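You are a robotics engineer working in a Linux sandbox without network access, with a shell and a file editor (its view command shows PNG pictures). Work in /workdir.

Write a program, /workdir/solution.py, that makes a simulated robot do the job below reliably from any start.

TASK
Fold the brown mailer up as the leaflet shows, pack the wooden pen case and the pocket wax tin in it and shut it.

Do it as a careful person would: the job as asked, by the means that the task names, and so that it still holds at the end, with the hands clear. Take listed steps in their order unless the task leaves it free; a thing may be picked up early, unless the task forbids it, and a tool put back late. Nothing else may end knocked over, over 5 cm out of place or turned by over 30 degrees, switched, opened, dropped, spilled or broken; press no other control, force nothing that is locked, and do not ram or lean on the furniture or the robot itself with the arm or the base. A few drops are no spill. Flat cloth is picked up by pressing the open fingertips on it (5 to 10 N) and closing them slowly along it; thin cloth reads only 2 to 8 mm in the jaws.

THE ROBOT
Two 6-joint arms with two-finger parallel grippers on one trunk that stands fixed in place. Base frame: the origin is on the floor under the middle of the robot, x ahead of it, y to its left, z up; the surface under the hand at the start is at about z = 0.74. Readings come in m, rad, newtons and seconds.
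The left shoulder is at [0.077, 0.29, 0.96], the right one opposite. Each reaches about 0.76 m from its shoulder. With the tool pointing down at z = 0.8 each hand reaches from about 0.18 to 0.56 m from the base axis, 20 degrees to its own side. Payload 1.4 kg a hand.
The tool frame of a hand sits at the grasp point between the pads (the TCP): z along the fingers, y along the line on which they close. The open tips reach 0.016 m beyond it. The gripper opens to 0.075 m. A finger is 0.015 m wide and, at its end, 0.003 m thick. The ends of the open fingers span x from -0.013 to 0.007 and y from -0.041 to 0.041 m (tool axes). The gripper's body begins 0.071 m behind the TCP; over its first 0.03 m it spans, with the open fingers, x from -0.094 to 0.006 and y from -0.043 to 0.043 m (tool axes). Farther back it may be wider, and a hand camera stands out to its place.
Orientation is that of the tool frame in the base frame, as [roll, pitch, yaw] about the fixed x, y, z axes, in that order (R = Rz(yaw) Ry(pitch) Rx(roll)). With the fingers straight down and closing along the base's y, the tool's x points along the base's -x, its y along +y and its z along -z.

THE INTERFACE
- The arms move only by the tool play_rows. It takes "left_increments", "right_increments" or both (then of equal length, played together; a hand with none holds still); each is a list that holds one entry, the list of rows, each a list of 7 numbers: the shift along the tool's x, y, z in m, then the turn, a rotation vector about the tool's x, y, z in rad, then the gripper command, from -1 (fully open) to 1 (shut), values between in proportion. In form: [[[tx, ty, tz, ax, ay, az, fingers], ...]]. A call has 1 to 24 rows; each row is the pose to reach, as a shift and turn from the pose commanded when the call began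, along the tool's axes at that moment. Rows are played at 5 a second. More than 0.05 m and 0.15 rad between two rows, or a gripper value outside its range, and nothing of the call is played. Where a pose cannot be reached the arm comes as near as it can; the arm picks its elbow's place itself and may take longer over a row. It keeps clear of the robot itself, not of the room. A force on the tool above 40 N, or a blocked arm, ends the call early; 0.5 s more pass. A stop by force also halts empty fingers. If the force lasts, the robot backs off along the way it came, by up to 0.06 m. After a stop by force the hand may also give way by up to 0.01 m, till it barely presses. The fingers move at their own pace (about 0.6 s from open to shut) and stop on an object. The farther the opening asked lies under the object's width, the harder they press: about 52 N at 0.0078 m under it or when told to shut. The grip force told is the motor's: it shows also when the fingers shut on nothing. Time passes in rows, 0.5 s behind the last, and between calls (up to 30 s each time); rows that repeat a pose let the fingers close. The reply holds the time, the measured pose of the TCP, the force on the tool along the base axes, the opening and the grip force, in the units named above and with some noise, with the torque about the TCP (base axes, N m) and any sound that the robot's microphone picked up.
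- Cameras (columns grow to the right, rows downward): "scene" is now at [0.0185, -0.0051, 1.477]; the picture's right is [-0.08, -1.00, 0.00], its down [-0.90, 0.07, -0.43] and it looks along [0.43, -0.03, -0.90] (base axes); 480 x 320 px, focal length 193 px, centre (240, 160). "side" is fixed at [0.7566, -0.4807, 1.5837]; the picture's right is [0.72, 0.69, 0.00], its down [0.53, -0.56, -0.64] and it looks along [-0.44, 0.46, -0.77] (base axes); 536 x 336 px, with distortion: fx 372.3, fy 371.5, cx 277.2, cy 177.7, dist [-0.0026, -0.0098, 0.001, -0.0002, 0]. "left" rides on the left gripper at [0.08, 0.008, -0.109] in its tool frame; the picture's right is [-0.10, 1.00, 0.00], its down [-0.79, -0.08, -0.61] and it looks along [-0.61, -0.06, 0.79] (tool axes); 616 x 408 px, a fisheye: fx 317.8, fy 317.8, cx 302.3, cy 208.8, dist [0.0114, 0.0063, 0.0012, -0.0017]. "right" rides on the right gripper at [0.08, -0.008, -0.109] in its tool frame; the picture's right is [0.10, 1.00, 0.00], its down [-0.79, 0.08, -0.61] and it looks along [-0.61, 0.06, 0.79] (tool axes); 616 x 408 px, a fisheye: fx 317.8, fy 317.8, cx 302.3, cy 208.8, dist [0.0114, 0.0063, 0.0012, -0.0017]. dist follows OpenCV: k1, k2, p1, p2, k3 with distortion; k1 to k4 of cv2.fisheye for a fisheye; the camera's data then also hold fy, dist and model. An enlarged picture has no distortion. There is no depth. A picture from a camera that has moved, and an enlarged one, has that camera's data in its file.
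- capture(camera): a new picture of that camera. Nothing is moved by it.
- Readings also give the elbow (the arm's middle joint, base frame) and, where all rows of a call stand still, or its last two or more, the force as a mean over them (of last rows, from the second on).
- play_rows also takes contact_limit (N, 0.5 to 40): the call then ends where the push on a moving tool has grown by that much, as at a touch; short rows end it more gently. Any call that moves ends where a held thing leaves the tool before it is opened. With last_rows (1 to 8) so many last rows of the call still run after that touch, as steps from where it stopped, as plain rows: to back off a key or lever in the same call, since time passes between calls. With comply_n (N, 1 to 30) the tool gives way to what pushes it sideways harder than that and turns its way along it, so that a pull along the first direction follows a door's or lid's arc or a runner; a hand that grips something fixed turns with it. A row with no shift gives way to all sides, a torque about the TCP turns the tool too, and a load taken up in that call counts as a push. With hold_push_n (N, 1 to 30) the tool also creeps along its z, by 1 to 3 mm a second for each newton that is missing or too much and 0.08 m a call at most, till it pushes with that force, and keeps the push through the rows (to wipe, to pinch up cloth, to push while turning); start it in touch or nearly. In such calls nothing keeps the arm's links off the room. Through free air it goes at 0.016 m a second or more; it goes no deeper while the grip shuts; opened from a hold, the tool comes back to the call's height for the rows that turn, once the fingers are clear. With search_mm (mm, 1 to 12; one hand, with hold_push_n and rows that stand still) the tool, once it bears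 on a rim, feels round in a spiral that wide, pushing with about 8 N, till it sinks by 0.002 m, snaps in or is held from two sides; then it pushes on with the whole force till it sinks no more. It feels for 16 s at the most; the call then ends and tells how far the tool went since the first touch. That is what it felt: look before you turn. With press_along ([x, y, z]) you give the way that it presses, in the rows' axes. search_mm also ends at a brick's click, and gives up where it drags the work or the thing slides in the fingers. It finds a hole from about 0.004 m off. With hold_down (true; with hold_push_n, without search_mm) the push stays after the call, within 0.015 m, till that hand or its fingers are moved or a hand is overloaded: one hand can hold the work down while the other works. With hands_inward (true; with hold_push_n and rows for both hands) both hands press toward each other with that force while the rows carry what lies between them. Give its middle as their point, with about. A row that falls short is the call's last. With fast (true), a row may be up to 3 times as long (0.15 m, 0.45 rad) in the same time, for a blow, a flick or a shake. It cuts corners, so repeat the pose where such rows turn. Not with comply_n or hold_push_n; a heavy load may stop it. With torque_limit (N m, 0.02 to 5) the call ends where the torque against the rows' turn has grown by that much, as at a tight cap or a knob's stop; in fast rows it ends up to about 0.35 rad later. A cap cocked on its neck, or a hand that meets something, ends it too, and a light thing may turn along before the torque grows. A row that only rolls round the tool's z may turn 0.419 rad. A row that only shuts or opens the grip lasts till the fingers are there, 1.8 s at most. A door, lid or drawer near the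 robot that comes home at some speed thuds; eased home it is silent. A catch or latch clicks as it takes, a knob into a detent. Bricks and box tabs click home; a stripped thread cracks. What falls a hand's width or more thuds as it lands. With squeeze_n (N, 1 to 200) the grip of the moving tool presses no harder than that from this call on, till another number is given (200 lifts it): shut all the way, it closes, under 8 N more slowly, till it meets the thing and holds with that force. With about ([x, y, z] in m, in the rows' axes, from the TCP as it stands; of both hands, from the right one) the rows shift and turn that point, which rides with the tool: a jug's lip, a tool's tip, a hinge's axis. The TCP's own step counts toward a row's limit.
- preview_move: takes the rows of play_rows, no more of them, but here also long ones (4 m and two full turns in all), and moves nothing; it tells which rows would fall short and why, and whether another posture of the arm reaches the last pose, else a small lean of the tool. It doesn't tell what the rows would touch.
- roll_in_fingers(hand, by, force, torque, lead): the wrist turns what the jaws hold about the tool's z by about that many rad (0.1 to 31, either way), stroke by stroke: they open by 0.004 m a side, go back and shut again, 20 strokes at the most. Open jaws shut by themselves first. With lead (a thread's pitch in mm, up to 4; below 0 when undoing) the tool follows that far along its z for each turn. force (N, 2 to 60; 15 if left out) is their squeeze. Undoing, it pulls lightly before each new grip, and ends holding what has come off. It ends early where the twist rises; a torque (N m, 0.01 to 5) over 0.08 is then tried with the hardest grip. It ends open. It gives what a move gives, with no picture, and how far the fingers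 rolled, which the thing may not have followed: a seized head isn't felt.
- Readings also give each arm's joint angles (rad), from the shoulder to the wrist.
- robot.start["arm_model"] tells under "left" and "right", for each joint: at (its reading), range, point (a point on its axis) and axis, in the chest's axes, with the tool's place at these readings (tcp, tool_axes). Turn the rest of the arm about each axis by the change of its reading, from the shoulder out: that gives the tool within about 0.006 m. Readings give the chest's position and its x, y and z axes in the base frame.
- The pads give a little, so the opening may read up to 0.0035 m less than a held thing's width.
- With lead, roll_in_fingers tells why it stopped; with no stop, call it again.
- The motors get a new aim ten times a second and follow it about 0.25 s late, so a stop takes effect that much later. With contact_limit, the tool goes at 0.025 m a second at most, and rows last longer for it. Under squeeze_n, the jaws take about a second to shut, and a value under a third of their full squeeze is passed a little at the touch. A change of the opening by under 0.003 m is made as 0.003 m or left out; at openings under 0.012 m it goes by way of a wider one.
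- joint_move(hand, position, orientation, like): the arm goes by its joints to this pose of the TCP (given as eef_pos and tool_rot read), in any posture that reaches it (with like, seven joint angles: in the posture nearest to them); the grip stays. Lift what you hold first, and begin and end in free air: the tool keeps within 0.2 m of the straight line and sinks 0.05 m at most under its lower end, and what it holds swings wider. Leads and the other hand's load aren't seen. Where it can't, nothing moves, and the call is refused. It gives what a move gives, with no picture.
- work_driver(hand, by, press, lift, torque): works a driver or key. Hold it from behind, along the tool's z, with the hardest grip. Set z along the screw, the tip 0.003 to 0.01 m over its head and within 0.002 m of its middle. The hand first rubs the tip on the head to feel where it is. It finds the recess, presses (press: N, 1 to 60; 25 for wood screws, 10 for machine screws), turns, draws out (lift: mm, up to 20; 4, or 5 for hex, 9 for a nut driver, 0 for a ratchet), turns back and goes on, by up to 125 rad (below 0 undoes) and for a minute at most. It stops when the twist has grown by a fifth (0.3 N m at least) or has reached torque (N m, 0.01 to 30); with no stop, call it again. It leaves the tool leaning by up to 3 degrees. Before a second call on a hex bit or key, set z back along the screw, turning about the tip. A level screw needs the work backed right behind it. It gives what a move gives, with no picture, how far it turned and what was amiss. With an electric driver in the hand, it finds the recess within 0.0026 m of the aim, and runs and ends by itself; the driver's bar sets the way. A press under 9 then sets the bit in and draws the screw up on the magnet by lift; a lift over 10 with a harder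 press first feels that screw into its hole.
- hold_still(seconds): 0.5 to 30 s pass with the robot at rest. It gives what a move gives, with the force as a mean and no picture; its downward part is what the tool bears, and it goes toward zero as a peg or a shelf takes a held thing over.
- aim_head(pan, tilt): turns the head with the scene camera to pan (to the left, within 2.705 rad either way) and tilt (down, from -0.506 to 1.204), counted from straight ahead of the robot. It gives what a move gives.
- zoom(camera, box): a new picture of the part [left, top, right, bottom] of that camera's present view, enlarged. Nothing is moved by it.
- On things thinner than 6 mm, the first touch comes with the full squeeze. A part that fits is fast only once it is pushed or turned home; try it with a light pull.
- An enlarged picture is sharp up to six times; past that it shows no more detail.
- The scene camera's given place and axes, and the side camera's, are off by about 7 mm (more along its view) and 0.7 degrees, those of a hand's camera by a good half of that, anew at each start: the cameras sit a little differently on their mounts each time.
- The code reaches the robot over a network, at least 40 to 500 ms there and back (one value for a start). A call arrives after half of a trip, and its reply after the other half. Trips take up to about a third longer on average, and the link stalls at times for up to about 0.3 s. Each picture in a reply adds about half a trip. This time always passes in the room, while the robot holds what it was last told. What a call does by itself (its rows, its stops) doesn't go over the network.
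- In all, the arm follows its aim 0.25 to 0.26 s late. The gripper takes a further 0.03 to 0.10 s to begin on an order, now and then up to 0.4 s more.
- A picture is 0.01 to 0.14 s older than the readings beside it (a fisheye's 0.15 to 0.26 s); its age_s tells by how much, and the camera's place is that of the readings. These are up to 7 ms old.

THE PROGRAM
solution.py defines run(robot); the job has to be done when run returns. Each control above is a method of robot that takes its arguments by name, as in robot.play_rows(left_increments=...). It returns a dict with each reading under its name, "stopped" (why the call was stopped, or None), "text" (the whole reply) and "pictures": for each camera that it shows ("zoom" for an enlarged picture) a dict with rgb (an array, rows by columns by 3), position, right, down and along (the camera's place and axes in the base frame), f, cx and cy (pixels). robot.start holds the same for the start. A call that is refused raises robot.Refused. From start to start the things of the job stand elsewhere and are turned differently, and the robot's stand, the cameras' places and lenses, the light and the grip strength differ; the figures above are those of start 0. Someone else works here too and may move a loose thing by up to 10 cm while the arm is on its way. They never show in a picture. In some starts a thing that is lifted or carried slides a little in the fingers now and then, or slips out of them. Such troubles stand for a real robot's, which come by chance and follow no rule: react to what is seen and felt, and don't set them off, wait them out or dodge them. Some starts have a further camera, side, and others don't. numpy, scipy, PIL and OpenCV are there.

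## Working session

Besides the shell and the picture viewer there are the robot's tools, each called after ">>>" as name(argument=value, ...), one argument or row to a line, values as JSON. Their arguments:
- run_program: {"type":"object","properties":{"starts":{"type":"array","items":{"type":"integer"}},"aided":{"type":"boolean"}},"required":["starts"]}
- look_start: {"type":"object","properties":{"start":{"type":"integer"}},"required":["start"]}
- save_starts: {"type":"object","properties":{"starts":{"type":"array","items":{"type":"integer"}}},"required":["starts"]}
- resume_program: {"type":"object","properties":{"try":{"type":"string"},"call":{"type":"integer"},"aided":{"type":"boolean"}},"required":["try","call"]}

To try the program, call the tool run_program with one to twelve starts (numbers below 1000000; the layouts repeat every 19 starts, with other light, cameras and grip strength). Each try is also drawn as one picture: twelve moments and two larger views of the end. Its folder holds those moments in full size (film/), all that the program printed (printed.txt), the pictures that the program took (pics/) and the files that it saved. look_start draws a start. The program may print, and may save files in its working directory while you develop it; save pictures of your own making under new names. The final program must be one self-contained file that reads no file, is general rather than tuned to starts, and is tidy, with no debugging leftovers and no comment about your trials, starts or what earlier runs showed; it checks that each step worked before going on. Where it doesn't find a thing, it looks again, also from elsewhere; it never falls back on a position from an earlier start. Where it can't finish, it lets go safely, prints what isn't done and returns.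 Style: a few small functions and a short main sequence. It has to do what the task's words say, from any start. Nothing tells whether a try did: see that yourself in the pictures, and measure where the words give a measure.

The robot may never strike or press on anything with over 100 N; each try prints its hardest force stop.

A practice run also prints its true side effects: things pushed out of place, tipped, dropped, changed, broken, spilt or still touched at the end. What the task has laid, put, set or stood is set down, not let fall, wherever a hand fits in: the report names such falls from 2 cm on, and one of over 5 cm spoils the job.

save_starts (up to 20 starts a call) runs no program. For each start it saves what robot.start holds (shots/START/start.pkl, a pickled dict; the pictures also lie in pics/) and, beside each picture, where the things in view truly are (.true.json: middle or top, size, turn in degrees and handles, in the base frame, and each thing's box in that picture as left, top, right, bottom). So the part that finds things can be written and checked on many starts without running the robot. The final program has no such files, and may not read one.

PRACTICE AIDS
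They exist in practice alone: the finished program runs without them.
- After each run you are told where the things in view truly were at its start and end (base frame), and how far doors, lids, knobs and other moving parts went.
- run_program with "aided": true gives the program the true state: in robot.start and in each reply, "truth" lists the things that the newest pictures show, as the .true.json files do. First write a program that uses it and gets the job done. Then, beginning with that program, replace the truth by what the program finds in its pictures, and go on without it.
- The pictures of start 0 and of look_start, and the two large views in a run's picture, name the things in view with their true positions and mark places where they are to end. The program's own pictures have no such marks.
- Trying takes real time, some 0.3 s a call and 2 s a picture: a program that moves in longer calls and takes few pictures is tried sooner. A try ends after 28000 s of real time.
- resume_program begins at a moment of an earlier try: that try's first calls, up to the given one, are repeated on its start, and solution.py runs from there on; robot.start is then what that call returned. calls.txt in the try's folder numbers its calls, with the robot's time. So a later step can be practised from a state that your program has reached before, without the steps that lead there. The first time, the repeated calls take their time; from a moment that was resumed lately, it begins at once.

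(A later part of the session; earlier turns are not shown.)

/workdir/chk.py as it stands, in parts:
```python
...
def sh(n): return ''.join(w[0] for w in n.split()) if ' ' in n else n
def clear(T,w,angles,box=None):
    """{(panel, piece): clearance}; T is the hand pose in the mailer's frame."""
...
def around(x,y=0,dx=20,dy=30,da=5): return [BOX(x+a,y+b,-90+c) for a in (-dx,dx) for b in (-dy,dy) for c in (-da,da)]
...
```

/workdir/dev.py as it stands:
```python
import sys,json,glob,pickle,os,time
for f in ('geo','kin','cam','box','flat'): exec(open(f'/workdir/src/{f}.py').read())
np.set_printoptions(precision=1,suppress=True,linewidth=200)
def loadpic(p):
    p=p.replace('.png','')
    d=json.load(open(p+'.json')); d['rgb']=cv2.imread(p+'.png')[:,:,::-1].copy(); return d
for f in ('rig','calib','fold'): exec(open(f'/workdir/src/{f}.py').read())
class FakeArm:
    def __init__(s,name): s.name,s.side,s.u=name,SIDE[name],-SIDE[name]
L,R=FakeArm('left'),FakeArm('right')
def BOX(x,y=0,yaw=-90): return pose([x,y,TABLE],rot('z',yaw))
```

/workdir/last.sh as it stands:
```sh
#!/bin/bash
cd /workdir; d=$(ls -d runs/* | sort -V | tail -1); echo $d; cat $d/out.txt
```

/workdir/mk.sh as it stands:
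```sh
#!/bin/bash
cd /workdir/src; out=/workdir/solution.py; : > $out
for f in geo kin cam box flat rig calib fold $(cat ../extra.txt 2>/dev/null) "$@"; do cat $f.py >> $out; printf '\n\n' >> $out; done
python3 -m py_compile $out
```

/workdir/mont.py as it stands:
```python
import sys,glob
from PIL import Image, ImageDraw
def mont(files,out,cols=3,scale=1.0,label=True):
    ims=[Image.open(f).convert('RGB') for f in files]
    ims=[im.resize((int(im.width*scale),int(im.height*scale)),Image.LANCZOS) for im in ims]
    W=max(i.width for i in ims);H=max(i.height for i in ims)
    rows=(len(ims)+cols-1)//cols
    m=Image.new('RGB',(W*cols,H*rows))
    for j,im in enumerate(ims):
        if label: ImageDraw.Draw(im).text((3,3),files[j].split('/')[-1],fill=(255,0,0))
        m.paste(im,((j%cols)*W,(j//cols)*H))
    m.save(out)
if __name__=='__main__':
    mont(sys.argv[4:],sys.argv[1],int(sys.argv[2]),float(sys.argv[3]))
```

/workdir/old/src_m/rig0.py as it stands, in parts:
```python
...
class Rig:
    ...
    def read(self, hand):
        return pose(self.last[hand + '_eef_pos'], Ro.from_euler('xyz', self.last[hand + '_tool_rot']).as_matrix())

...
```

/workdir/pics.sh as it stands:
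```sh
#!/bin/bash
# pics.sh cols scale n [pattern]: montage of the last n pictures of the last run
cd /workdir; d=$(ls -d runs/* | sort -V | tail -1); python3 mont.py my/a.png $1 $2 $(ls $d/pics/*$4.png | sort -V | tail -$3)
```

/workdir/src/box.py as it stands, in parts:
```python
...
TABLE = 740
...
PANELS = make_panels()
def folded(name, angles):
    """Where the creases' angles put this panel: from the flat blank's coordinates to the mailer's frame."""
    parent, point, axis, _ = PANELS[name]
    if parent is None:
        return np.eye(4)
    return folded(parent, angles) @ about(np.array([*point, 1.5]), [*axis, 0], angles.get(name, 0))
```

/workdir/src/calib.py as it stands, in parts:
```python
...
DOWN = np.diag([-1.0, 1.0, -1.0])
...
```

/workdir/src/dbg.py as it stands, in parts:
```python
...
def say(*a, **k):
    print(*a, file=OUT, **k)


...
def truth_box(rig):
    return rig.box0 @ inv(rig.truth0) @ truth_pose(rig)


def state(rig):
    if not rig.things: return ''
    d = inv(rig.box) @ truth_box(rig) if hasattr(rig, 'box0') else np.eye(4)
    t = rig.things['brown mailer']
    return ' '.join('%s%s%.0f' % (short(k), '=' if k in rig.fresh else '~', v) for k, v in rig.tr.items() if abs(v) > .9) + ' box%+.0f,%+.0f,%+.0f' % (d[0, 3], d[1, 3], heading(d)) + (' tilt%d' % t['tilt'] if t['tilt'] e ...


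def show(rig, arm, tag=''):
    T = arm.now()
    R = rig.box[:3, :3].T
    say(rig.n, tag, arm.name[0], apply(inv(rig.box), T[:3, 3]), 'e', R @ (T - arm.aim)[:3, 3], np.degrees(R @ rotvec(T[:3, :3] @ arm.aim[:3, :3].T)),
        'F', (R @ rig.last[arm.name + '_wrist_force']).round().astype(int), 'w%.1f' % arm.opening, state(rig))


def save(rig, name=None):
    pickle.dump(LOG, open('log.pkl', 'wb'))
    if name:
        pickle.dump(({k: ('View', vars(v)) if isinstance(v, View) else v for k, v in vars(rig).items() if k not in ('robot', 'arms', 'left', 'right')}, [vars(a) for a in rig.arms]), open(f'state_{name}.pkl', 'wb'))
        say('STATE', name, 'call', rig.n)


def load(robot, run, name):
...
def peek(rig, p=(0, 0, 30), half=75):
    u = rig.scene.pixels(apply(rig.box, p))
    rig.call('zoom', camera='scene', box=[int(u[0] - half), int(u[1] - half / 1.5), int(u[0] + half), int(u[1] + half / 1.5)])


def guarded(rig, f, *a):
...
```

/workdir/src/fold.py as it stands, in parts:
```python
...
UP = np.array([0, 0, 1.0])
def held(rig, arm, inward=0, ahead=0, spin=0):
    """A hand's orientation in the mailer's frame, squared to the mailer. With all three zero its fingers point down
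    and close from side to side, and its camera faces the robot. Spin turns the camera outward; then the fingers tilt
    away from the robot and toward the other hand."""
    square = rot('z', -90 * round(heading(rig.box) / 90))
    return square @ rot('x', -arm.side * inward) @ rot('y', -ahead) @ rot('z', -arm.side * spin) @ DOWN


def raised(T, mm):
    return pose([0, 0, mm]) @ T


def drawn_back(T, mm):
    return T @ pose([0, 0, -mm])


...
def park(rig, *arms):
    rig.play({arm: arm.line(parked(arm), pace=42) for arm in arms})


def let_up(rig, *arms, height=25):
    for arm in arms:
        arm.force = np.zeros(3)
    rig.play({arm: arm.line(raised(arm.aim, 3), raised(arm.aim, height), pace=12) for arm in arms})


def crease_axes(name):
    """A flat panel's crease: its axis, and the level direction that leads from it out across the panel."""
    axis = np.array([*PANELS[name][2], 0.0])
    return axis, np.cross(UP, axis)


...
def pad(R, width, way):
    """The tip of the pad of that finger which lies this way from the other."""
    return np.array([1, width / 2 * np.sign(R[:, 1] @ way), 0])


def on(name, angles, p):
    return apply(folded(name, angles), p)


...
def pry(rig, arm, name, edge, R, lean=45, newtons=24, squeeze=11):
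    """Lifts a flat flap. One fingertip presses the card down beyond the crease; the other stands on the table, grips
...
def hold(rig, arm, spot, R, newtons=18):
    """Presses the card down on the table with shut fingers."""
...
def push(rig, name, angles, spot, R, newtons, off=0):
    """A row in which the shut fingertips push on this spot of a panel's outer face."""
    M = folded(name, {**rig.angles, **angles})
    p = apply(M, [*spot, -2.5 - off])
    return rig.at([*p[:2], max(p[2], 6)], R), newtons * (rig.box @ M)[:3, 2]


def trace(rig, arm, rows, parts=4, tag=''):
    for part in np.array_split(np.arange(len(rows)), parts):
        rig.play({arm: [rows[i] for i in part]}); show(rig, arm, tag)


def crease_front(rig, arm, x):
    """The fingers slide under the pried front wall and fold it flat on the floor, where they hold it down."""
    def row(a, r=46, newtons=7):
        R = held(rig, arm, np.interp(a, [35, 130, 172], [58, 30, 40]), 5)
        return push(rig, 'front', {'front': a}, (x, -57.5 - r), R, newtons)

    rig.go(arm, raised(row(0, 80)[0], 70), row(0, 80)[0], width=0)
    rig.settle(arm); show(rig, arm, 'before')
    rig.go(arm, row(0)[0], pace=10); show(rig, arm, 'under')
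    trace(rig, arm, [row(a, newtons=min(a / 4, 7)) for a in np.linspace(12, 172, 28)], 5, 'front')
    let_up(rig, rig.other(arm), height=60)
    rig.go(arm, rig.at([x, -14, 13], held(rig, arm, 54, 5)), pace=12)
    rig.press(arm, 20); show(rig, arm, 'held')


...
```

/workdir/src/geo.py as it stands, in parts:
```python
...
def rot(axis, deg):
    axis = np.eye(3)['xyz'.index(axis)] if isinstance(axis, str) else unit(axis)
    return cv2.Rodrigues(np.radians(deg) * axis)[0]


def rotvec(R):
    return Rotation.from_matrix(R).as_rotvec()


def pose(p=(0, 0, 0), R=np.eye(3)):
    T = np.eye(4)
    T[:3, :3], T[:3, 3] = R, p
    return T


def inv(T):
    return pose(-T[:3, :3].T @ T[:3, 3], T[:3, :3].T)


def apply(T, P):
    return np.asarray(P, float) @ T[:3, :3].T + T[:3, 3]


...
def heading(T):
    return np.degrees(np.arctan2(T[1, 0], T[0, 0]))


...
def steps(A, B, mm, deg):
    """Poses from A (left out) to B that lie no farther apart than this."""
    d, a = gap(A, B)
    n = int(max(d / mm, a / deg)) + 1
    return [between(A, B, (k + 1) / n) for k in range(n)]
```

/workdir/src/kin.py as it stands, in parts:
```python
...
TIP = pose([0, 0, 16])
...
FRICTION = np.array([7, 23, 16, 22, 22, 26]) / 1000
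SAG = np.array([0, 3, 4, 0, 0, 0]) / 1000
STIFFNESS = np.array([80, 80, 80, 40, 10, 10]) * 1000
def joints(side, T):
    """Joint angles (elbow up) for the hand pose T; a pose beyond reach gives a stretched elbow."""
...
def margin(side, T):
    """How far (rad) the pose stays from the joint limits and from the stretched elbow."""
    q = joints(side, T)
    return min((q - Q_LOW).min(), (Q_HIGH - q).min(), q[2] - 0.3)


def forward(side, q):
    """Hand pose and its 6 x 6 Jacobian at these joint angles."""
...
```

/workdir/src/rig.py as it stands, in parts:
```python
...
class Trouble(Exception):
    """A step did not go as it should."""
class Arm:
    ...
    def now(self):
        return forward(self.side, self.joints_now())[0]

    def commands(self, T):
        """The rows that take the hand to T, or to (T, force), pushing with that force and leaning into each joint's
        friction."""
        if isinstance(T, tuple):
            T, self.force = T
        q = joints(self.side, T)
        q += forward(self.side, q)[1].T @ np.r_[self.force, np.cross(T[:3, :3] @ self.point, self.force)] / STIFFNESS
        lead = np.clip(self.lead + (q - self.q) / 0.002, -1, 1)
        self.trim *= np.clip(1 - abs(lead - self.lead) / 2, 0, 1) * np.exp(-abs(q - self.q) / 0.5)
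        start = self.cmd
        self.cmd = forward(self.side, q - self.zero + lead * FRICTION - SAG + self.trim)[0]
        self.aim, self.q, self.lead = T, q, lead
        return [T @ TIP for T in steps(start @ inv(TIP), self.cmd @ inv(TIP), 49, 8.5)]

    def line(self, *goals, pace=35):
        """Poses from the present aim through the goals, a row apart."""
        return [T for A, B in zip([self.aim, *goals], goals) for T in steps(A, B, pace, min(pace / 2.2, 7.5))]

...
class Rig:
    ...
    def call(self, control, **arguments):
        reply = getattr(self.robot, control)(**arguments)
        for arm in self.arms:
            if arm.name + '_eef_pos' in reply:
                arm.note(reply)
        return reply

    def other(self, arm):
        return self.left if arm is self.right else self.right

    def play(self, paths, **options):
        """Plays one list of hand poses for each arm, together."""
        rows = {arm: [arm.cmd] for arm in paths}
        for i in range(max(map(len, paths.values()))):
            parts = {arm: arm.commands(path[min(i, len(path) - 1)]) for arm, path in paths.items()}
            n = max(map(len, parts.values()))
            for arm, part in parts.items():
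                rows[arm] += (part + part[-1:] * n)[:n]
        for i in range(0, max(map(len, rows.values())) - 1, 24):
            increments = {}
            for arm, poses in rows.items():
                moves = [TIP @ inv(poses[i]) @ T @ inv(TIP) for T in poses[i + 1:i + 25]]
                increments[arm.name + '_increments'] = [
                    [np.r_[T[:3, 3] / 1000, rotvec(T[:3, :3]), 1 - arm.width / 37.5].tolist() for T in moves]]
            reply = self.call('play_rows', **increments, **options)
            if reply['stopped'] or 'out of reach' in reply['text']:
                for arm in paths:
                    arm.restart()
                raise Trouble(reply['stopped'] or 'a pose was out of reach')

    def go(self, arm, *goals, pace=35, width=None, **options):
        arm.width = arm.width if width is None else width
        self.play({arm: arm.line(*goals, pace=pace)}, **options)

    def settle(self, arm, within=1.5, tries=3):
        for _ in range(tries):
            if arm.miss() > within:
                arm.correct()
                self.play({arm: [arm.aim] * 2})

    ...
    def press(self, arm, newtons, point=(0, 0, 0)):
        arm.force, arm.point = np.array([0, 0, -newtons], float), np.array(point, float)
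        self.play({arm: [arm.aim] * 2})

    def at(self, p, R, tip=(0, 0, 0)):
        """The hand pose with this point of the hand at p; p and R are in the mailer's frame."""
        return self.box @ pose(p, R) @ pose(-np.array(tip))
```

```bash
cd /workdir
python3 - <<'E'
p='/workdir/src/fold.py'; s=open(p).read()
s=s[:s.index('def crease_front(')]
s+='''def bearing(rig, arm, name):
    """The angle to which the fingertips have pushed this wall."""
    axis, out = crease_axes(name)
    p = apply(inv(rig.box), arm.now()[:3, 3]) - [*PANELS[name][1], 1.5]
    return np.degrees(np.arctan2(p[2], p @ out))


def overbend(rig, arm, name, row, target, give):
    """Leans on a wall till it has reached the target, and stays there while the crease sets."""
    newtons = 9
    for _ in range(6):
        rig.play({arm: [row(target, newtons)] * 2}); show(rig, arm, 'bend %.0f %.0f' % (newtons, bearing(rig, arm, name)))
        short = target - bearing(rig, arm, name)
        if short < 1.5:
            break
        newtons = min(newtons + short / give, 26)
    rig.call('hold_still', seconds=10); show(rig, arm, 'dwell')


def crease_front(rig, arm, x, target=146):
    """The fingers slide under the pried front wall and fold it far over, so that it springs back to upright."""
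    def row(a, newtons=0, r=46):
        R = held(rig, arm, np.interp(a, [35, 130], [58, 30]), 5)
        return push(rig, 'front', {'front': a}, (x, -57.5 - r), R, newtons)

    rig.go(arm, raised(row(0, r=80)[0], 70), row(0, r=80)[0], width=0)
    rig.settle(arm); show(rig, arm, 'before')
    rig.go(arm, row(0, r=42)[0], pace=10); show(rig, arm, 'under')
    trace(rig, arm, [row(a, min(a / 6, 7)) for a in np.linspace(12, target, 24)], 2, 'front')
    overbend(rig, arm, 'front', row, target, 1.2)
    trace(rig, arm, [row(a) for a in np.linspace(target, 60, 10)], 1, 'out')
    rig.go(arm, pose(-rig.box[:3, 1] * 30) @ raised(arm.aim, 40), pace=20)


def crease_back(rig, arm, x, target=146):
    """The fingers slide under the pried tuck and lift the lid, then fold the back wall far over."""
    def lift(a, y=215, newtons=2.0):
        R = held(rig, arm, np.interp(a, [20, 100], [58, 45]), 5)
        return push(rig, 'lid', {'back': a, 'lid': min(a / 3, 9)}, (x, y), R, newtons)

    def row(a, newtons=0):
        R = held(rig, arm, np.interp(a, [80, 150], [58, 35]), 5)
        return push(rig, 'back', {'back': a}, (x, 57.5 + 46), R, newtons)

    rig.go(arm, raised(lift(0, 305)[0], 70), lift(0, 305)[0], width=0)
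    rig.settle(arm); show(rig, arm, 'before')
    rig.go(arm, lift(0, 262)[0], pace=10); show(rig, arm, 'under')
    trace(rig, arm, [lift(a, np.interp(a, [3, 30], [255, 200])) for a in np.linspace(3, 105, 20)], 2, 'lid')
    trace(rig, arm, [lift(a, 200, 0) for a in np.linspace(95, 25, 9)], 1, 'out')
    rig.go(arm, row(35)[0], pace=15); show(rig, arm, 'under')
    trace(rig, arm, [row(a, np.interp(a, [45, 100, 140], [0, 6, 9])) for a in np.linspace(40, target, 22)], 3, 'back')
    overbend(rig, arm, 'back', row, target, 0.6)
    show(rig, rig.other(arm))
    trace(rig, arm, [row(a) for a in np.linspace(target, 55, 12)], 1, 'out')
    rig.go(arm, pose(rig.box[:3, 1] * 100) @ arm.aim); show(rig, arm, 'away')


def carry(rig, goal):
    """Takes the mailer by its front wall and slides it toward this pose, as far as one grip allows."""
    plans = []
    for arm in rig.arms:
        for u in (-1, 1):
            grip = pose([30 * u, -57.5, 35], rot('z', 90 + 90 * u) @ DOWN)
            path = [B @ grip for B in [rig.box] + steps(rig.box, goal, 12, 5)]
            room = np.minimum.accumulate([margin(arm.side, T) for T in path])
            n = (room > 0.1).sum()
            plans.append((n + min(room[n - 1], 0.9), arm, path[:n], grip))
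    _, arm, path, grip = max(plans, key=lambda plan: plan[0])
    rig.go(arm, raised(path[0], 140), raised(path[0], 45), width=45)
    rig.go(arm, path[0], pace=15)
    rig.grip(arm, 0, 30); show(rig, arm, 'gripped')
    rig.go(arm, *[raised(T, 4) for T in path], path[-1]); show(rig, arm, 'carried')
    rig.settle(arm, 3)
    rig.grip(arm, 40)
    rig.box = path[-1] @ inv(grip)
    let_up(rig, arm, height=60); show(rig, arm, 'left')
    rig.go(arm, raised(arm.aim, 80))
    park(rig, arm)
'''
open(p,'w').write(s)
E
cat > src/e9.py <<'E'
def main(rig):
    b, a = rig.arms
    crease_front(rig, a, 25)
    let_up(rig, b, height=90); park(rig, b)
    rig.box = truth_box(rig)
    hold(rig, a, (35, -12), held(rig, a, 30, 5), 20)
    save(rig, 'front')
    crease_back(rig, b, -20)
    let_up(rig, a, height=10)
    rig.go(a, drawn_back(a.aim, 90), pace=25)
    park(rig, a, b); peek(rig, half=80); say(state(rig))
    rig.box = truth_box(rig)
    save(rig, 'back')
    goal = pose([390, 0, TABLE], rot('z', -90))
    for k in range(3):
        carry(rig, goal); peek(rig, half=80)
        rig.box = truth_box(rig); d = inv(goal) @ rig.box
        say('ROUND', d[:2, 3], heading(d))
        if abs(heading(d)) < 5 and np.linalg.norm(d[:2, 3]) < 15: break


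def run(robot):
    guarded(load(robot, 30, 'held'), main)
E
./mk.sh dbg e9
```

```text
(no output)
```

>>> resume_program(
  try="runs/030_start1",
  call=93,
  aided=true,
)

```text
start 1: the program ran to its end; ended at 309 s after 63 calls; force stops 0; side effects: none; picture: runs/032_start1/film.png
truly, at the start (base frame, m): brown mailer middle [0.46, -0.001, 0.741], turned -90.0 degrees; wooden pen case middle [0.541, -0.45, 0.749], turned -139.0 degrees; brown mailer inside top [0.464, -0.001, 0.743], turned -90.0 degrees; pocket wax tin middle [0.59, 0.239, 0.749], turned 50.0 degrees; brown mailer left inner wall middle [0.46, 0.197, 0.741], turned to 0.0 degrees (shut 90.0, open 0.0); brown mailer left wall top middle [0.46, 0.164, 0.741], turned to 0.0 degrees (shut 90.0, open 0.0); brown mailer left front ear middle [0.373, 0.121, 0.741], turned to -0.0 degrees (shut 90.0, open 0.0); brown mailer right inner wall middle [0.46, -0.2, 0.741], turned to 0.0 degrees (shut 90.0, open 0.0); brown mailer left outer wall middle [0.46, 0.13, 0.741], turned to -0.0 degrees (shut 90.0, open 0.0)
truly, at the end (base frame, m): brown mailer middle [0.377, 0.002, 0.741], turned -89.0 degrees; wooden pen case middle [0.541, -0.45, 0.749], turned -139.0 degrees; brown mailer inside top [0.381, 0.002, 0.743], turned -89.0 degrees; pocket wax tin middle [0.59, 0.239, 0.749], turned 50.0 degrees; brown mailer right inner wall middle [0.379, -0.197, 0.742], turned to -0.0 degrees (shut 90.0, open 0.0); brown mailer left inner wall middle [0.374, 0.201, 0.743], turned to 0.0 degrees (shut 90.0, open 0.0); brown mailer right wall top middle [0.379, -0.163, 0.742], turned to -0.0 degrees (shut 90.0, open 0.0); brown mailer right front ear middle [0.313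, -0.12, 0.77], turned to -17.3 degrees (shut 90.0, open 0.0); brown mailer left wall top middle [0.375, 0.167, 0.742], turned to 0.2 degrees (shut 90.0, open 0.0); brown mailer left front ear middle [0.309, 0.123, 0.77], turned to -17.3 degrees (shut 90.0, open 0.0); brown mailer right outer wall middle [0.378, -0.129, 0.742], turned to 0.0 degrees (shut 90.0, open 0.0); brown mailer right lid wing middle [0.469, -0.109, 0.852], turned to -1.4 degrees (shut 90.0, open 0.0); brown mailer left outer wall middle [0.375, 0.134, 0.742], turned to 0.5 degrees (shut 90.0, open 0.0); brown mailer left lid wing middle [0.465, 0.115, 0.852], turned to 0.1 degrees (shut 90.0, open 0.0); brown mailer right back ear middle [0.452, -0.116, 0.769], turned to -33.0 degrees (shut 90.0, open 0.0); brown mailer left back ear middle [0.449, 0.122, 0.769], turned to -33.0 degrees (shut 90.0, open 0.0)
truly, parts that move: brown mailer left inner wall turns from 90 (shut) to 0 (open) degrees: 0 at the start, 0 to 0 on the way, 0 at the end; brown mailer left wall top turns from 90 (shut) to 0 (open) degrees: 0 at the start, 0 to 0.2 on the way, 0.2 at the end; brown mailer left front ear turns from 90 (shut) to 0 (open) degrees: -0 at the start, -36.3 to -0 on the way, -17.3 at the end; brown mailer right inner wall turns from 90 (shut) to 0 (open) degrees: 0 at the start, 0 to 0 on the way, -0 at the end; brown mailer left outer wall turns from 90 (shut) to 0 (open) degrees: -0 at the start, -0.4 to 0.5 on the way, 0.5 at the end; brown mailer back wall turns from 90 (shut) to 0 (open) degrees: 0 at the start, -0.4 to 158.1 on the way, 85.3 at the end; brown mailer left back ear turns from 90 (shut) to 0 (open) degrees: 0 at the start, -67.8 to 0 on the way, -33 at the end; brown mailer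 lid turns from 90 (shut) to 0 (open) degrees: -0 at the start, -50.9 to 11.1 on the way, -24.1 at the end
```

```bash
cd /workdir; ./last.sh | cut -c1-170
```

```text
runs/032_start1
97 before r [  27.8 -137.2    7.8] e [2.8 0.3 1.8] [ 0.2  0.1 -0.2] F [-3  1  3] w0.0 front=12 tuck~20 box-1,-0,-0
98 under r [  23.4 -106.     2.5] e [-1.6 -6.5 -3.5] [-1.1  0.7 -0.7] F [ 2 -4 -2] w0.0 front=14 tuck~20 box-1,-0,-0
99 front r [ 23.2 -69.   49.2] e [-1.8  3.4  4. ] [1.2 0.9 0.1] F [ 0 -6 -6] w0.0 front=74 back=2 tuck~20 box-1,-0,-0 tilt2
100 front r [ 19.7 -23.3  32.4] e [-5.3 -1.7  1.9] [-0.5  1.4 -0.6] F [-5 -6 11] w0.0 rfe=-6 lfe=-6 front=138 tuck~20 box-1,-0,-0
101 bend 9 141 r [ 19.3 -21.9  30.6] e [-5.7 -0.3  0. ] [-0.5  1.7 -0.8] F [-1 -5 10] w0.0 rfe=-13 lfe=-13 front=141 tuck~20 box-1,-0,-0
102 bend 13 144 r [ 19.2 -20.7  28.4] e [-5.8  0.9 -2.1] [-0.5  1.6 -0.7] F [-1 -7 14] w0.0 rfe=-19 lfe=-19 front=144 tuck~20 box-1,-0,-0
103 bend 15 146 r [ 19.  -19.7  26.8] e [-6.   1.9 -3.7] [-0.6  1.4 -0.8] F [ 2 -5 14] w0.0 rfe=-26 lfe=-26 front=146 tuck~20 box-1,-0,-0
104 dwell r [ 19.3 -18.5  25.5] e [-5.7  3.1 -5.1] [-0.7  1.  -0.7] F [ 1 -5 13] w0.0 rfe=-36 lfe=-36 front=149 tuck~20 box-1,-0,-0
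105 out r [ 23.8 -86.   37.6] e [-1.2 -2.1 -1.7] [-0.8 -0.2  0.3] F [-1  0  2] w0.0 rfe=-17 lfe=-17 front=89 tuck~20 box-1,-0,-0
114 hold r [ 43.1 -17.1  -0.2] e [ 3.4 -4.9 -4.6] [-1.  -1.  -0.5] F [-2  0 24] w0.0 rfe=-17 lfe=-17 front=74 tuck~20 box+0,-1,-0
STATE front call 114
118 before l [-20.  304.4   5.9] e [-0.  -0.6 -0.1] [-0.4  0.4  0.3] F [ 3  3 -3] w0.0 rfe=-17 lfe=-17 front=74 tuck=20 box+0,-1,-0
119 under l [-22.2 264.    2.8] e [-2.2  2.  -3.2] [-0.3  0.8  0.3] F [ 4  5 -4] w0.0 rfe=-17 lfe=-17 front=74 tuck=21 box+0,-1,-0
120 lid l [-19.4 140.1 117.6] e [ 0.6  0.6 -0.3] [-0.6 -0.1  0.2] F [ 3  4 -2] w0.0 rfe=-17 lfe~-17 front=74 back=49 lid=11 tuck=22 box+0,-1,-0
121 lid l [-23.3  12.4 135.6] e [-3.3  0.2 -0.9] [0.3 0.6 0. ] F [-6  4  0] w0.0 rfe=-17 lfe~-17 front=74 back=104 lid=8 tuck=22 box+0,-1,-0
122 out l [-22.7 184.8  67.5] e [-2.7  1.8 -1.2] [0.6 1.  0.1] F [-6 -3  2] w0.0 rfe=-17 lfe~-17 front=73 back=45 tuck=22 box+0,-1,-0
123 under l [-21.9  98.5  22. ] e [-1.9  1.  -2.6] [0.6 0.7 0. ] F [1 1 2] w0.0 rfe=-17 lfe~-17 front=73 back=47 tuck=22 box+0,-1,-0
124 back l [-23.3  70.3  46.2] e [-3.3 -2.8  1.2] [-1.4  0.9 -0.2] F [ 4  2 -3] w0.0 rfe=-17 lfe~-17 front=73 back=74 tuck=22 box+0,-1,-0
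125 back l [-27.1  40.   44.1] e [-7.1 -5.  -1.9] [-0.8  2.1 -0.4] F [-2  4 -1] w0.0 rfe=-17 lfe~-17 front=73 back=112 tuck=22 box+0,-1,-0
126 back l [-26.5  26.2  33.8] e [-6.5  4.6  3.3] [-0.1  2.6  0.4] F [-6  9 11] w0.0 rfe=-17 lfe=-17 front=73 back=134 lid=-13 rw=-3 tuck~22 box+0,-1,-0
127 bend 9 134 l [-26.5  26.3  33.7] e [-6.5  4.7  3.2] [0.1 2.7 0.6] F [-5 10 11] w0.0 rfe=-17 lfe=-17 front=73 back=134 lid=-13 rw=-3 tuck~22 box+0,-1,-0
128 bend 26 143 l [-28.   22.   28.4] e [-8.   0.4 -2.1] [-0.1  2.2 -0.2] F [-1 13 24] w0.0 rfe=-17 lfe=-17 rbe=-14 lbe=-14 front=73 back=143 lid=-26 rw=-8 tuck~22 box+0,
129 bend 26 146 l [-28.1  20.3  26.2] e [-8.1 -1.3 -4.3] [-0.3  2.  -0.4] F [ 0 13 23] w0.0 rfe=-17 lfe=-17 rbe=-26 lbe=-26 front=73 back=146 lid=-32 rw=-9 tuck~22 box+0,
130 dwell l [-27.7  16.   19.1] e [ -7.7  -5.6 -11.4] [-0.2  1.1 -0.8] F [ 2 10 18] w0.0 rfe=-17 lfe=-17 rbe=-68 lbe=-68 front=73 back=158 lid=-51 rw=-6 tuck~22 box+0,-1,
130  r [ 43.5 -17.1  -0.1] e [ 3.7 -4.9 -4.5] [-0.1 -1.  -0.2] F [-1 -1 24] w0.0 rfe=-17 lfe=-17 rbe=-68 lbe=-68 front=73 back=158 lid=-51 rw=-6 tuck~22 box+0,-1,-0
131 out l [-23.3  87.1  35.4] e [-3.3 -0.1 -1.5] [ 0.3  0.3 -0.4] F [-6 -2  2] w0.0 rfe=-17 lfe~-17 rbe=-33 lbe=-33 front=73 back=90 lid=-24 rw=-1 tuck=16 box+0,-1,-0
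132 away l [-12.4 188.6  36.7] e [ 7.6  1.4 -0.2] [ 0.2 -0.9  1.1] F [-4 -1  2] w0.0 rfe=-17 lfe~-17 rbe=-33 lbe=-33 front=73 back=90 lid=-24 rw=-1 tuck=16 box+0,-1,-0
rfe=-17 lfe=-17 rbe~-33 lbe=-33 front=73 back=90 lid=-24 rw~-1 tuck=16 box+0,-1,-0
STATE back call 136
139 gripped r [-29.1 -56.   33.9] e [ 0.9  1.5 -1.1] [-0.1 -0.8 -0.8] F [1 0 3] w2.4 rfe=-17 lfe=-17 rbe=-33 lbe=-33 front=90 back=86 lid=-24 rw~-1 tuck~16 box+1,+2,-1
140 carried r [-66.6  40.1  34.2] e [-1.1 -5.1 -0.8] [-0.7 -0.4  0.4] F [-1 -3  4] w2.4 rfe=-17 lfe=-17 rbe=-33 lbe=-33 front=90 back=86 lid=-24 rw~-1 tuck~16 box-3,+49,-
143 left r [-31.5 -57.9  96.1] e [-1.5 -0.4  1.1] [-0.   0.6 -1. ] F [ 0  0 -2] w39.6 rfe=-17 lfe=-17 rbe~-33 lbe=-33 front=89 back=86 lid=-24 rw=-1 tuck=16 box+2,+1,-1
ROUND [22.6 -1.4] 22.250576215827806
149 gripped r [ 24.4 -57.4  32.9] e [-5.6  0.1 -2.1] [-0.1  1.2  1.3] F [0 1 4] w2.4 rfe=-17 lfe=-17 rbe=-33 lbe=-33 front=90 back=85 lid=-24 rw=-1 tuck~16 box-1,+0,+1
150 carried r [-19.1 -57.8  34.6] e [-4.7 -3.1 -0.4] [-0.3  1.3 -0. ] F [ 1 -2  2] w2.4 rfe=-17 lfe=-17 rbe=-33 lbe=-33 front=90 back=85 lid=-24 rw=-1 tuck~16 box-20,+5,-
153 left r [ 33.6 -57.   93.6] e [ 3.6  0.5 -1.4] [ 0.4 -0.6 -1. ] F [ 0  0 -2] w40.3 rfe=-17 lfe=-17 rbe=-33 lbe~-33 front=89 back=85 lid=-24 rw=-1 tuck=16 box+4,-2,+0
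ROUND [ 3.6 -2.2] 0.2505762158278198
STATE end call 156
```

```bash
cd /workdir; ./pics.sh 2 1 2 zoom; python3 -c "
import cv2;print(cv2.imread('/workdir/my/a.png').shape)"
```

```text
(320, 960, 3)
```

View /workdir/my/a.png

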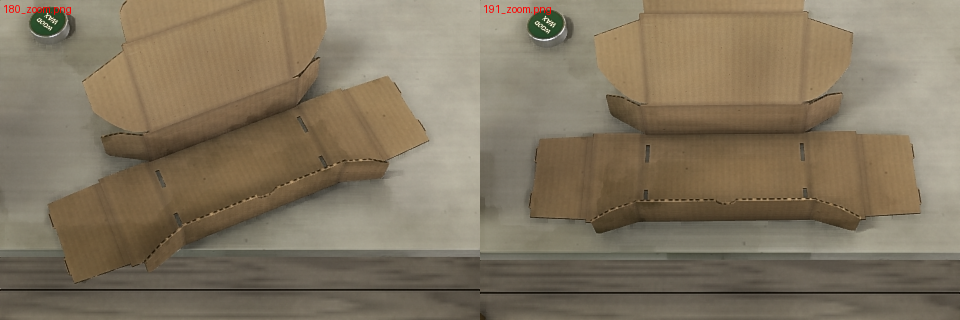

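```bash
cd /workdir
cat > t2.py <<'E'
exec(open('/workdir/chk.py').read())
class RG: box=BOX(385); angles={}
rg=RG()
base={'front':88,'back':86,'lid':-20,'tuck':16}
def score(name,e,ori,r=40,z=22,extra={},arm=L,w=0):
    sgn=1 if 'back' in name else -1
    ang={**base,**extra,name:e}
    p=on(name,ang,[-(97.3+r),sgn*(57.5+z),-2.5])
    T=pose(p,held(rg,arm,*ori))
    c=clear(T,w,ang,rg.box)
    own=min(d for (pn,k),d in c.items() if pn==sh(name) and k[:3]!='tip')
    owntip=min(d for (pn,k),d in c.items() if pn==sh(name) and k[:3]=='tip')
    oth=min((d,pn,k) for (pn,k),d in c.items() if pn!=sh(name))
    m=min(margin(arm.side,b@T) for b in around(385,0,15,15,4))
    return own,owntip,oth,m
if __name__=='__main__':
  for name,extra in (('left back ear',{'left front ear':-17}),('left front ear',{'left back ear':85})):
    res=[]
    for i in (20,35,50,62):
      for a in (-15,0,15,30):
        for s in (0,45,90):
            v=[score(name,e,(i,a,s),extra=extra) for e in (-30,20,70,110,150)]
            res.append(((i,a,s),[min(x[0]+4,x[1]*2+10,x[2][0],x[3]*60) for x in v],v))
    print(name)
    for o,sc,v in sorted(res,key=lambda r:-min(r[1]))[:6]: print(o,np.round(sc),[(x[2][1]) for x in v])
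    for k in range(5): print(' e',k,[(o,round(sc[k])) for o,sc,v in sorted(res,key=lambda r:-r[1][k])[:7]])
E
time python3 t2.py
```

```text
left back ear
(62, 30, 0) [ 4.  2.  6. 10.  7.] ['li', 'li', 'li', 'lt', 'lfe']
(50, 30, 45) [1. 1. 7. 7. 6.] ['lw', 'table', 'table', 'table', 'lfe']
(50, 30, 90) [3. 0. 2. 2. 2.] ['table', 'table', 'table', 'lfe', 'li']
(35, 30, 0) [ 1.  2.  6. 10. -1.] ['lw', 'lo', 'lo', 'floor', 'lw']
(50, 30, 0) [ 2.  1.  6. 10. -1.] ['lo', 'lo', 'lo', 'floor', 'lw']
(35, 30, 90) [-3.  1.  1.  3.  8.] ['lw', 'lo', 'lo', 'lfe', 'front']
 e 0 [((62, 30, 0), 4), ((50, 30, 90), 3), ((62, 15, 0), 2), ((50, 30, 0), 2), ((62, 0, 0), 2), ((50, 15, 0), 2), ((50, 15, 45), 1)]
 e 1 [((62, 0, 0), 5), ((50, 0, 0), 3), ((62, 0, 45), 3), ((50, -15, 0), 3), ((35, 0, 0), 2), ((62, 15, 0), 2), ((62, 30, 0), 2)]
 e 2 [((50, 15, 45), 10), ((62, 0, 0), 8), ((50, 0, 90), 8), ((62, 15, 0), 8), ((50, 15, 0), 7), ((62, -15, 0), 7), ((50, 30, 45), 7)]
 e 3 [((62, 15, 0), 12), ((35, 30, 0), 10), ((50, 30, 0), 10), ((62, 30, 0), 10), ((50, 15, 90), 9), ((35, 30, 45), 8), ((20, 30, 0), 8)]
 e 4 [((50, 15, 90), 10), ((20, 30, 90), 8), ((35, 30, 90), 8), ((35, 15, 90), 8), ((62, 30, 0), 7), ((50, 30, 45), 6), ((20, 15, 90), 5)]
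left front ear
(62, 15, 0) [ 2.  4. 12.  7.  3.] ['lo', 'lo', 'li', 'lbe', 'front']
(50, 0, 90) [1. 4. 8. 7. 3.] ['table', 'lo', 'lo', 'floor', 'front']
(50, 15, 0) [ 1.  2. 11.  7.  2.] ['lo', 'lo', 'lo', 'lbe', 'front']
(35, 0, 45) [1. 1. 1. 2. 5.] ['table', 'lo', 'lw', 'lw', 'front']
(62, 0, 45) [1. 1. 4. 1. 3.] ['table', 'table', 'table', 'lbe', 'table']
(50, -15, 90) [1. 1. 6. 7. 9.] ['table', 'lo', 'lo', 'lbe', 'lbe']
 e 0 [((20, 30, 90), 4), ((50, -15, 45), 3), ((62, -15, 45), 3), ((20, 30, 45), 3), ((62, -15, 0), 3), ((35, 30, 90), 3), ((35, -15, 45), 2)]
 e 1 [((50, 15, 90), 8), ((50, 30, 0), 8), ((35, 30, 90), 7), ((35, 15, 90), 5), ((35, 30, 0), 5), ((20, 30, 90), 5), ((35, 30, 45), 5)]
 e 2 [((62, 15, 0), 12), ((50, 30, 0), 11), ((50, 15, 0), 11), ((35, 30, 0), 11), ((62, 0, 0), 10), ((35, 15, 0), 9), ((50, 15, 45), 9)]
 e 3 [((50, 15, 45), 8), ((35, 15, 45), 7), ((62, 15, 0), 7), ((50, 15, 0), 7), ((50, 0, 90), 7), ((50, 30, 0), 7), ((50, -15, 90), 7)]
 e 4 [((50, -15, 90), 9), ((35, -15, 90), 7), ((50, 0, 45), 5), ((35, 0, 45), 5), ((20, -15, 90), 4), ((50, 0, 90), 3), ((62, 0, 45), 3)]
real	0m5.252s
user	0m5.323s
sys	0m0.044s
```

```bash
cd /workdir; python3 - <<'E'
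p='/workdir/src/rig.py'; s=open(p).read()
a=s.index('    def commands('); b=s.index('    def line(')
s=s[:a]+'''    def commands(self, T, force=None, width=None):
        """The rows (pose, width) that take the hand to T, pushing with its force and leaning into each joint's
        friction."""
        self.force = self.force if force is None else force
        self.width = self.width if width is None else width
        q = joints(self.side, T)
        q += forward(self.side, q)[1].T @ np.r_[self.force, np.cross(T[:3, :3] @ self.point, self.force)] / STIFFNESS
        lead = np.clip(self.lead + (q - self.q) / 0.002, -1, 1)
        self.trim *= np.clip(1 - abs(lead - self.lead) / 2, 0, 1) * np.exp(-abs(q - self.q) / 0.5)
        start = self.cmd
        self.cmd = forward(self.side, q - self.zero + lead * FRICTION - SAG + self.trim)[0]
        self.aim, self.q, self.lead = T, q, lead
        return [(T @ TIP, self.width) for T in steps(start @ inv(TIP), self.cmd @ inv(TIP), 49, 8.5)]

'''+s[b:]
a=s.index('    def play('); b=s.index("            reply = self.call('play_rows'")
s=s[:a]+'''    def play(self, paths, **options):
        """Plays one path for each arm, together. A path's entries are poses, or (pose, force, width)."""
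        rows = {arm: [(arm.cmd, arm.width)] for arm in paths}
        for i in range(max(map(len, paths.values()))):
            entries = {arm: path[min(i, len(path) - 1)] for arm, path in paths.items()}
            parts = {arm: arm.commands(*e) if isinstance(e, tuple) else arm.commands(e) for arm, e in entries.items()}
            n = max(map(len, parts.values()))
            for arm, part in parts.items():
                rows[arm] += (part + part[-1:] * n)[:n]
        for i in range(0, max(map(len, rows.values())) - 1, 24):
            increments = {}
            for arm, poses in rows.items():
                moves = [(TIP @ inv(poses[i][0]) @ T @ inv(TIP), width) for T, width in poses[i + 1:i + 25]]
                increments[arm.name + '_increments'] = [
                    [np.r_[T[:3, 3] / 1000, rotvec(T[:3, :3]), 1 - width / 37.5].tolist() for T, width in moves]]
'''+s[b:]
open(p,'w').write(s)
p='/workdir/src/fold.py'; s=open(p).read()
s=s.replace('''    rig.call('hold_still', seconds=10); show(rig, arm, 'dwell')''','''    rig.play({arm: [row(target, 0.7 * newtons)]})
    rig.call('hold_still', seconds=10); show(rig, arm, 'dwell')''')
s+='''

def turn_ear(rig, arm, wall, target=150):
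    """Pushes an ear round into the box, so far that it springs back to square."""
    name, v = f'{arm.name} {wall} ear', 1 if wall == 'back' else -1

    def row(a, newtons=0):
        u = np.interp(a, [80, 150], [0, 1])
        R = held(rig, arm, *((55 - 5 * u, 25, 45 * u) if wall == 'back' else (50 - 5 * u, 12 - 17 * u, 20 + 60 * u)))
        return push(rig, name, {name: a}, (137 * arm.u, 82 * v), R, newtons)

    start = pose(rig.box[:3, 1] * 55 * v) @ row(0)[0]
    rig.go(arm, raised(drawn_back(start, 70), 70), drawn_back(start, 70), start, width=0); show(rig, arm, 'before')
    rig.go(arm, row(0)[0], pace=15)
    trace(rig, arm, [row(a, 2.5) for a in np.linspace(5, target, 18)], 3, 'ear')
    rig.settle(arm, 2, 2)
    rig.call('hold_still', seconds=3); show(rig, arm, 'dwell')
    trace(rig, arm, [row(a) for a in np.linspace(target, 45, 9)], 1, 'out')
    rig.go(arm, drawn_back(arm.aim, 70), raised(drawn_back(arm.aim, 70), 70)); show(rig, arm, 'away')


def roll_side(rig, arm, y=0):
    """Raises a side wall, rolls its inner wall over the ears and pinches the two together."""
    end, inward = arm.name, np.array([-arm.u, 0, 0])

    def row(a, newtons=0, x=213):
        over = np.interp(a, [0, 115, 270], [0, 25, 180])
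        top = min(0.65 * over, 90)
        R = held(rig, arm, np.interp(a, [20, 115, 180], [58, 35, 0]), np.interp(a, [20, 115], [5, 25]))
        M = folded(end + ' inner', {end + ' outer': a - over, end + ' top': top, end + ' inner': over - top})
        p = apply(M, [x * arm.u, y, 0])
        width = np.interp(a, [70, 115, 160, 185], [0, 70, 70, 103 - abs(p[0])])
        return rig.at([*p[:2], max(p[2], 6)], R, pad(R, width, inward)), newtons * (rig.box @ M)[:3, 2], width

    rig.go(arm, raised(row(0, x=250)[0], 70), row(0, x=250)[0], width=0)
    rig.settle(arm); show(rig, arm, 'before')
    rig.go(arm, row(0)[0], pace=10); show(rig, arm, 'under')
    trace(rig, arm, [row(a, np.interp(a, [0, 30, 100, 130], [0, 2, 2, 4.5])) for a in np.linspace(6, 185, 36)], 6, 'up')
    save(rig, 'over' + end)
    trace(rig, arm, [row(a, 4.5)[:1] + (-4 * UP, row(a)[2]) for a in np.linspace(190, 262, 12)], 4, 'down')
    rig.grip(arm, 0, 40); show(rig, arm, 'pinched')
    rig.press(arm, 15); show(rig, arm, 'pressed')
    arm.force = 0 * UP
    rig.grip(arm, 35); show(rig, arm, 'open')
    let_up(rig, arm, height=90); show(rig, arm, 'away')
'''
open(p,'w').write(s)
E
cat > src/e10.py <<'E'
def main(rig):
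    L, R = rig.arms
    rig.angles = {k: rig.tr[k] for k in ('front', 'back', 'lid')}
    hold(rig, R, (45, 0), held(rig, R, 25, 10, 90))
    for wall in ('back', 'front'):
        turn_ear(rig, L, wall)
    save(rig, 'ears')
    if min(rig.tr['left back ear'], rig.tr['left front ear']) < 60: raise Trouble('ears')
    pry(rig, L, 'left inner', (-228.6, 0), held(rig, L, 0, 20), 38)
    save(rig, 'pried')
    roll_side(rig, L)
    park(rig, L); peek(rig, half=80); say(state(rig))


def run(robot):
    guarded(load(robot, 32, 'end'), main)
E
./mk.sh dbg e10
```

```text
(no output)
```

>>> resume_program(
  try="runs/032_start1",
  call=156,
  aided=true,
)

```text
start 1: the program ran to its end; ended at 341 s after 16 calls; force stops 0; side effects: order box is still touched; picture: runs/033_start1/film.png
truly, at the start (base frame, m): brown mailer middle [0.46, -0.001, 0.741], turned -90.0 degrees; wooden pen case middle [0.541, -0.45, 0.749], turned -139.0 degrees; brown mailer inside top [0.464, -0.001, 0.743], turned -90.0 degrees; pocket wax tin middle [0.59, 0.239, 0.749], turned 50.0 degrees; brown mailer left inner wall middle [0.46, 0.197, 0.741], turned to 0.0 degrees (shut 90.0, open 0.0); brown mailer left wall top middle [0.46, 0.164, 0.741], turned to 0.0 degrees (shut 90.0, open 0.0); brown mailer left front ear middle [0.373, 0.121, 0.741], turned to -0.0 degrees (shut 90.0, open 0.0); brown mailer right inner wall middle [0.46, -0.2, 0.741], turned to 0.0 degrees (shut 90.0, open 0.0); brown mailer left outer wall middle [0.46, 0.13, 0.741], turned to -0.0 degrees (shut 90.0, open 0.0)
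truly, at the end (base frame, m): brown mailer middle [0.377, 0.002, 0.741], turned -89.0 degrees; wooden pen case middle [0.541, -0.45, 0.749], turned -139.0 degrees; brown mailer inside top [0.381, 0.002, 0.743], turned -89.0 degrees; pocket wax tin middle [0.59, 0.239, 0.749], turned 50.0 degrees; brown mailer front wall middle [0.319, 0.001, 0.772], turned to 88.5 degrees (shut 90.0, open 0.0); brown mailer back wall middle [0.44, 0.003, 0.772], turned to 79.8 degrees (shut 90.0, open 0.0); brown mailer right outer wall middle [0.379, -0.129, 0.742], turned to 0.0 degrees (shut 90.0, open 0.0); brown mailer right front ear middle [0.313, -0.12, 0.77], turned to -17.3 degrees (shut 90.0, open 0.0); brown mailer right back ear middle [0.455, -0.116, 0.768], turned to -32.9 degrees (shut 90.0, open 0.0); brown mailer right wall top middle [0.379, -0.163, 0.742], turned to -0.0 degrees (shut 90.0, open 0.0); brown mailer lid middle [0.477, 0.003, 0.848], turned to -24.0 degrees (shut 90.0, open 0.0); brown mailer left back ear middle [0.413, 0.102, 0.775], turned to 86.2 degrees (shut 90.0, open 0.0); brown mailer right lid wing middle [0.479, -0.109, 0.848], turned to -1.4 degrees (shut 90.0, open 0.0); brown mailer right inner wall middle [0.379, -0.197, 0.742], turned to -0.0 degrees (shut 90.0, open 0.0); brown mailer left front ear middle [0.309, 0.123, 0.77], turned to -17.3 degrees (shut 90.0, open 0.0); brown mailer left outer wall middle [0.375, 0.134, 0.741], turned to -0.0 degrees (shut 90.0, open 0.0)
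truly, parts that move: brown mailer left inner wall turns from 90 (shut) to 0 (open) degrees: 0 at the start, 0 to 0 on the way, 0 at the end; brown mailer left wall top turns from 90 (shut) to 0 (open) degrees: 0 at the start, 0 to 0.2 on the way, 0.2 at the end; brown mailer left front ear turns from 90 (shut) to 0 (open) degrees: -0 at the start, -36.3 to -0 on the way, -17.3 at the end; brown mailer right inner wall turns from 90 (shut) to 0 (open) degrees: 0 at the start, 0 to 0 on the way, -0 at the end; brown mailer left outer wall turns from 90 (shut) to 0 (open) degrees: -0 at the start, -0.4 to 0.5 on the way, -0 at the end; brown mailer back wall turns from 90 (shut) to 0 (open) degrees: 0 at the start, -0.4 to 158.1 on the way, 79.8 at the end; brown mailer left back ear turns from 90 (shut) to 0 (open) degrees: 0 at the start, -67.8 to 160.2 on the way, 86.2 at the end; brown mailer lid turns from 90 (shut) to 0 (open) degrees: -0 at the start, -50.9 to 11.1 on the way, -24 at the end
```

```bash
cd /workdir; ./last.sh | cut -c1-190
```

```text
runs/033_start1
161 hold r [41.7 -1.3  4.2] e [ 2.2 -1.3 -2.4] [-0.1  0.4 -1. ] F [ 1 -2 22] w0.0 rfe=-17 lfe=-17 rbe=-33 lbe=-33 front=89 back=85 lid=-24 rw=-1 tuck~16 box+0,+0,+0
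162 before l [-136.2  115.1   25.1] e [ 0.8 -3.3 -0.4] [-0.4 -0.  -0.4] F [ 0 -4  3] w0.0 rfe=-17 lfe~-17 rbe=-33 lbe=-33 front=89 back=85 lid=-24 rw~-1 tuck~16 box+0,+0,+0
164 ear l [-125.7   32.9   29.9] e [ 1.3 -0.   1.8] [-0.2 -0.7  0. ] F [-3  6 -4] w0.0 rfe=-17 lfe=-17 rbe=-33 lbe=50 front=89 back=93 lid~-24 rw~-1 tuck~16 box+0,+0,+0
165 ear l [-90.2  19.4  34.1] e [ 5.  -0.4  4.9] [-0.4 -1.1 -0.5] F [ 0 -1 -4] w0.0 rfe=-17 lfe=-17 rbe=-33 lbe=104 front=89 back=86 lid~-24 rw~-1 tuck~16 box+0,+0,+0
166 ear l [-64.7  44.8  32.2] e [0.2 8.5 4.4] [1.1 0.4 0.6] F [-1  0 -3] w0.0 rfe=-17 lfe=-17 rbe=-33 lbe=160 front=89 back=80 lid=-24 rw~-1 tuck~16 box+0,+0,+0
169 dwell l [-64.4  34.9  27.5] e [ 0.5 -1.4 -0.3] [-0.4 -0.4  0.1] F [-1  1  1] w0.0 rfe=-17 lfe=-17 rbe=-33 lbe=149 front=88 back=80 lid=-24 rw~-1 tuck~16 box+0,+0,+0
170 out l [-128.7   37.1   28.6] e [-0.5  2.7  0.6] [ 0.6  0.2 -0.1] F [ 0 -4  2] w0.0 rfe=-17 lfe=-17 rbe=-33 lbe=86 front=88 back=80 lid~-24 rw~-1 tuck~16 box+0,+0,+0
171 away l [-181.1   11.3  141.7] e [-0.9  6.6  7.4] [ 3.   0.2 -0.4] F [ 2  0 -1] w0.0 rfe=-17 lfe~-17 rbe=-33 lbe=86 front=88 back=80 lid=-24 rw=-1 tuck~16 box+0,+0,+0
172 !! left hand out of reach, approached as far as the arm can: row 4 (row 4: the arm would meet the robot's body; short by 0.009 m and 0.035 rad)
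TROUBLE a pose was out of reach
STATE end call 172
```

```bash
cd /workdir; python3 - <<'E'
p='/workdir/src/fold.py'; s=open(p).read()
s=s.replace("(50 - 5 * u, 12 - 17 * u, 20 + 60 * u)","(46, 6 - 12 * u, 85)")
s=s.replace("start = pose(rig.box[:3, 1] * 55 * v) @ row(0)[0]","start = pose(rig.box[:3, 1] * (37 + 12 * v) * v) @ row(0)[0]")
s=s.replace("[row(a, 2.5) for a in np.linspace(5, target, 18)]","[row(a, 1.5) for a in np.linspace(5, target, 18)]")
open(p,'w').write(s)
p='/workdir/src/e10.py'; s=open(p).read()
s=s.replace('''    hold(rig, R, (45, 0), held(rig, R, 25, 10, 90))
    for wall in ('back', 'front'):
        turn_ear(rig, L, wall)
''','''    turn_ear(rig, L, 'front')
''').replace("load(robot, 32, 'end')","load(robot, 33, 'end')")
open(p,'w').write(s)
E
./mk.sh dbg e10
```

```text
(no output)
```

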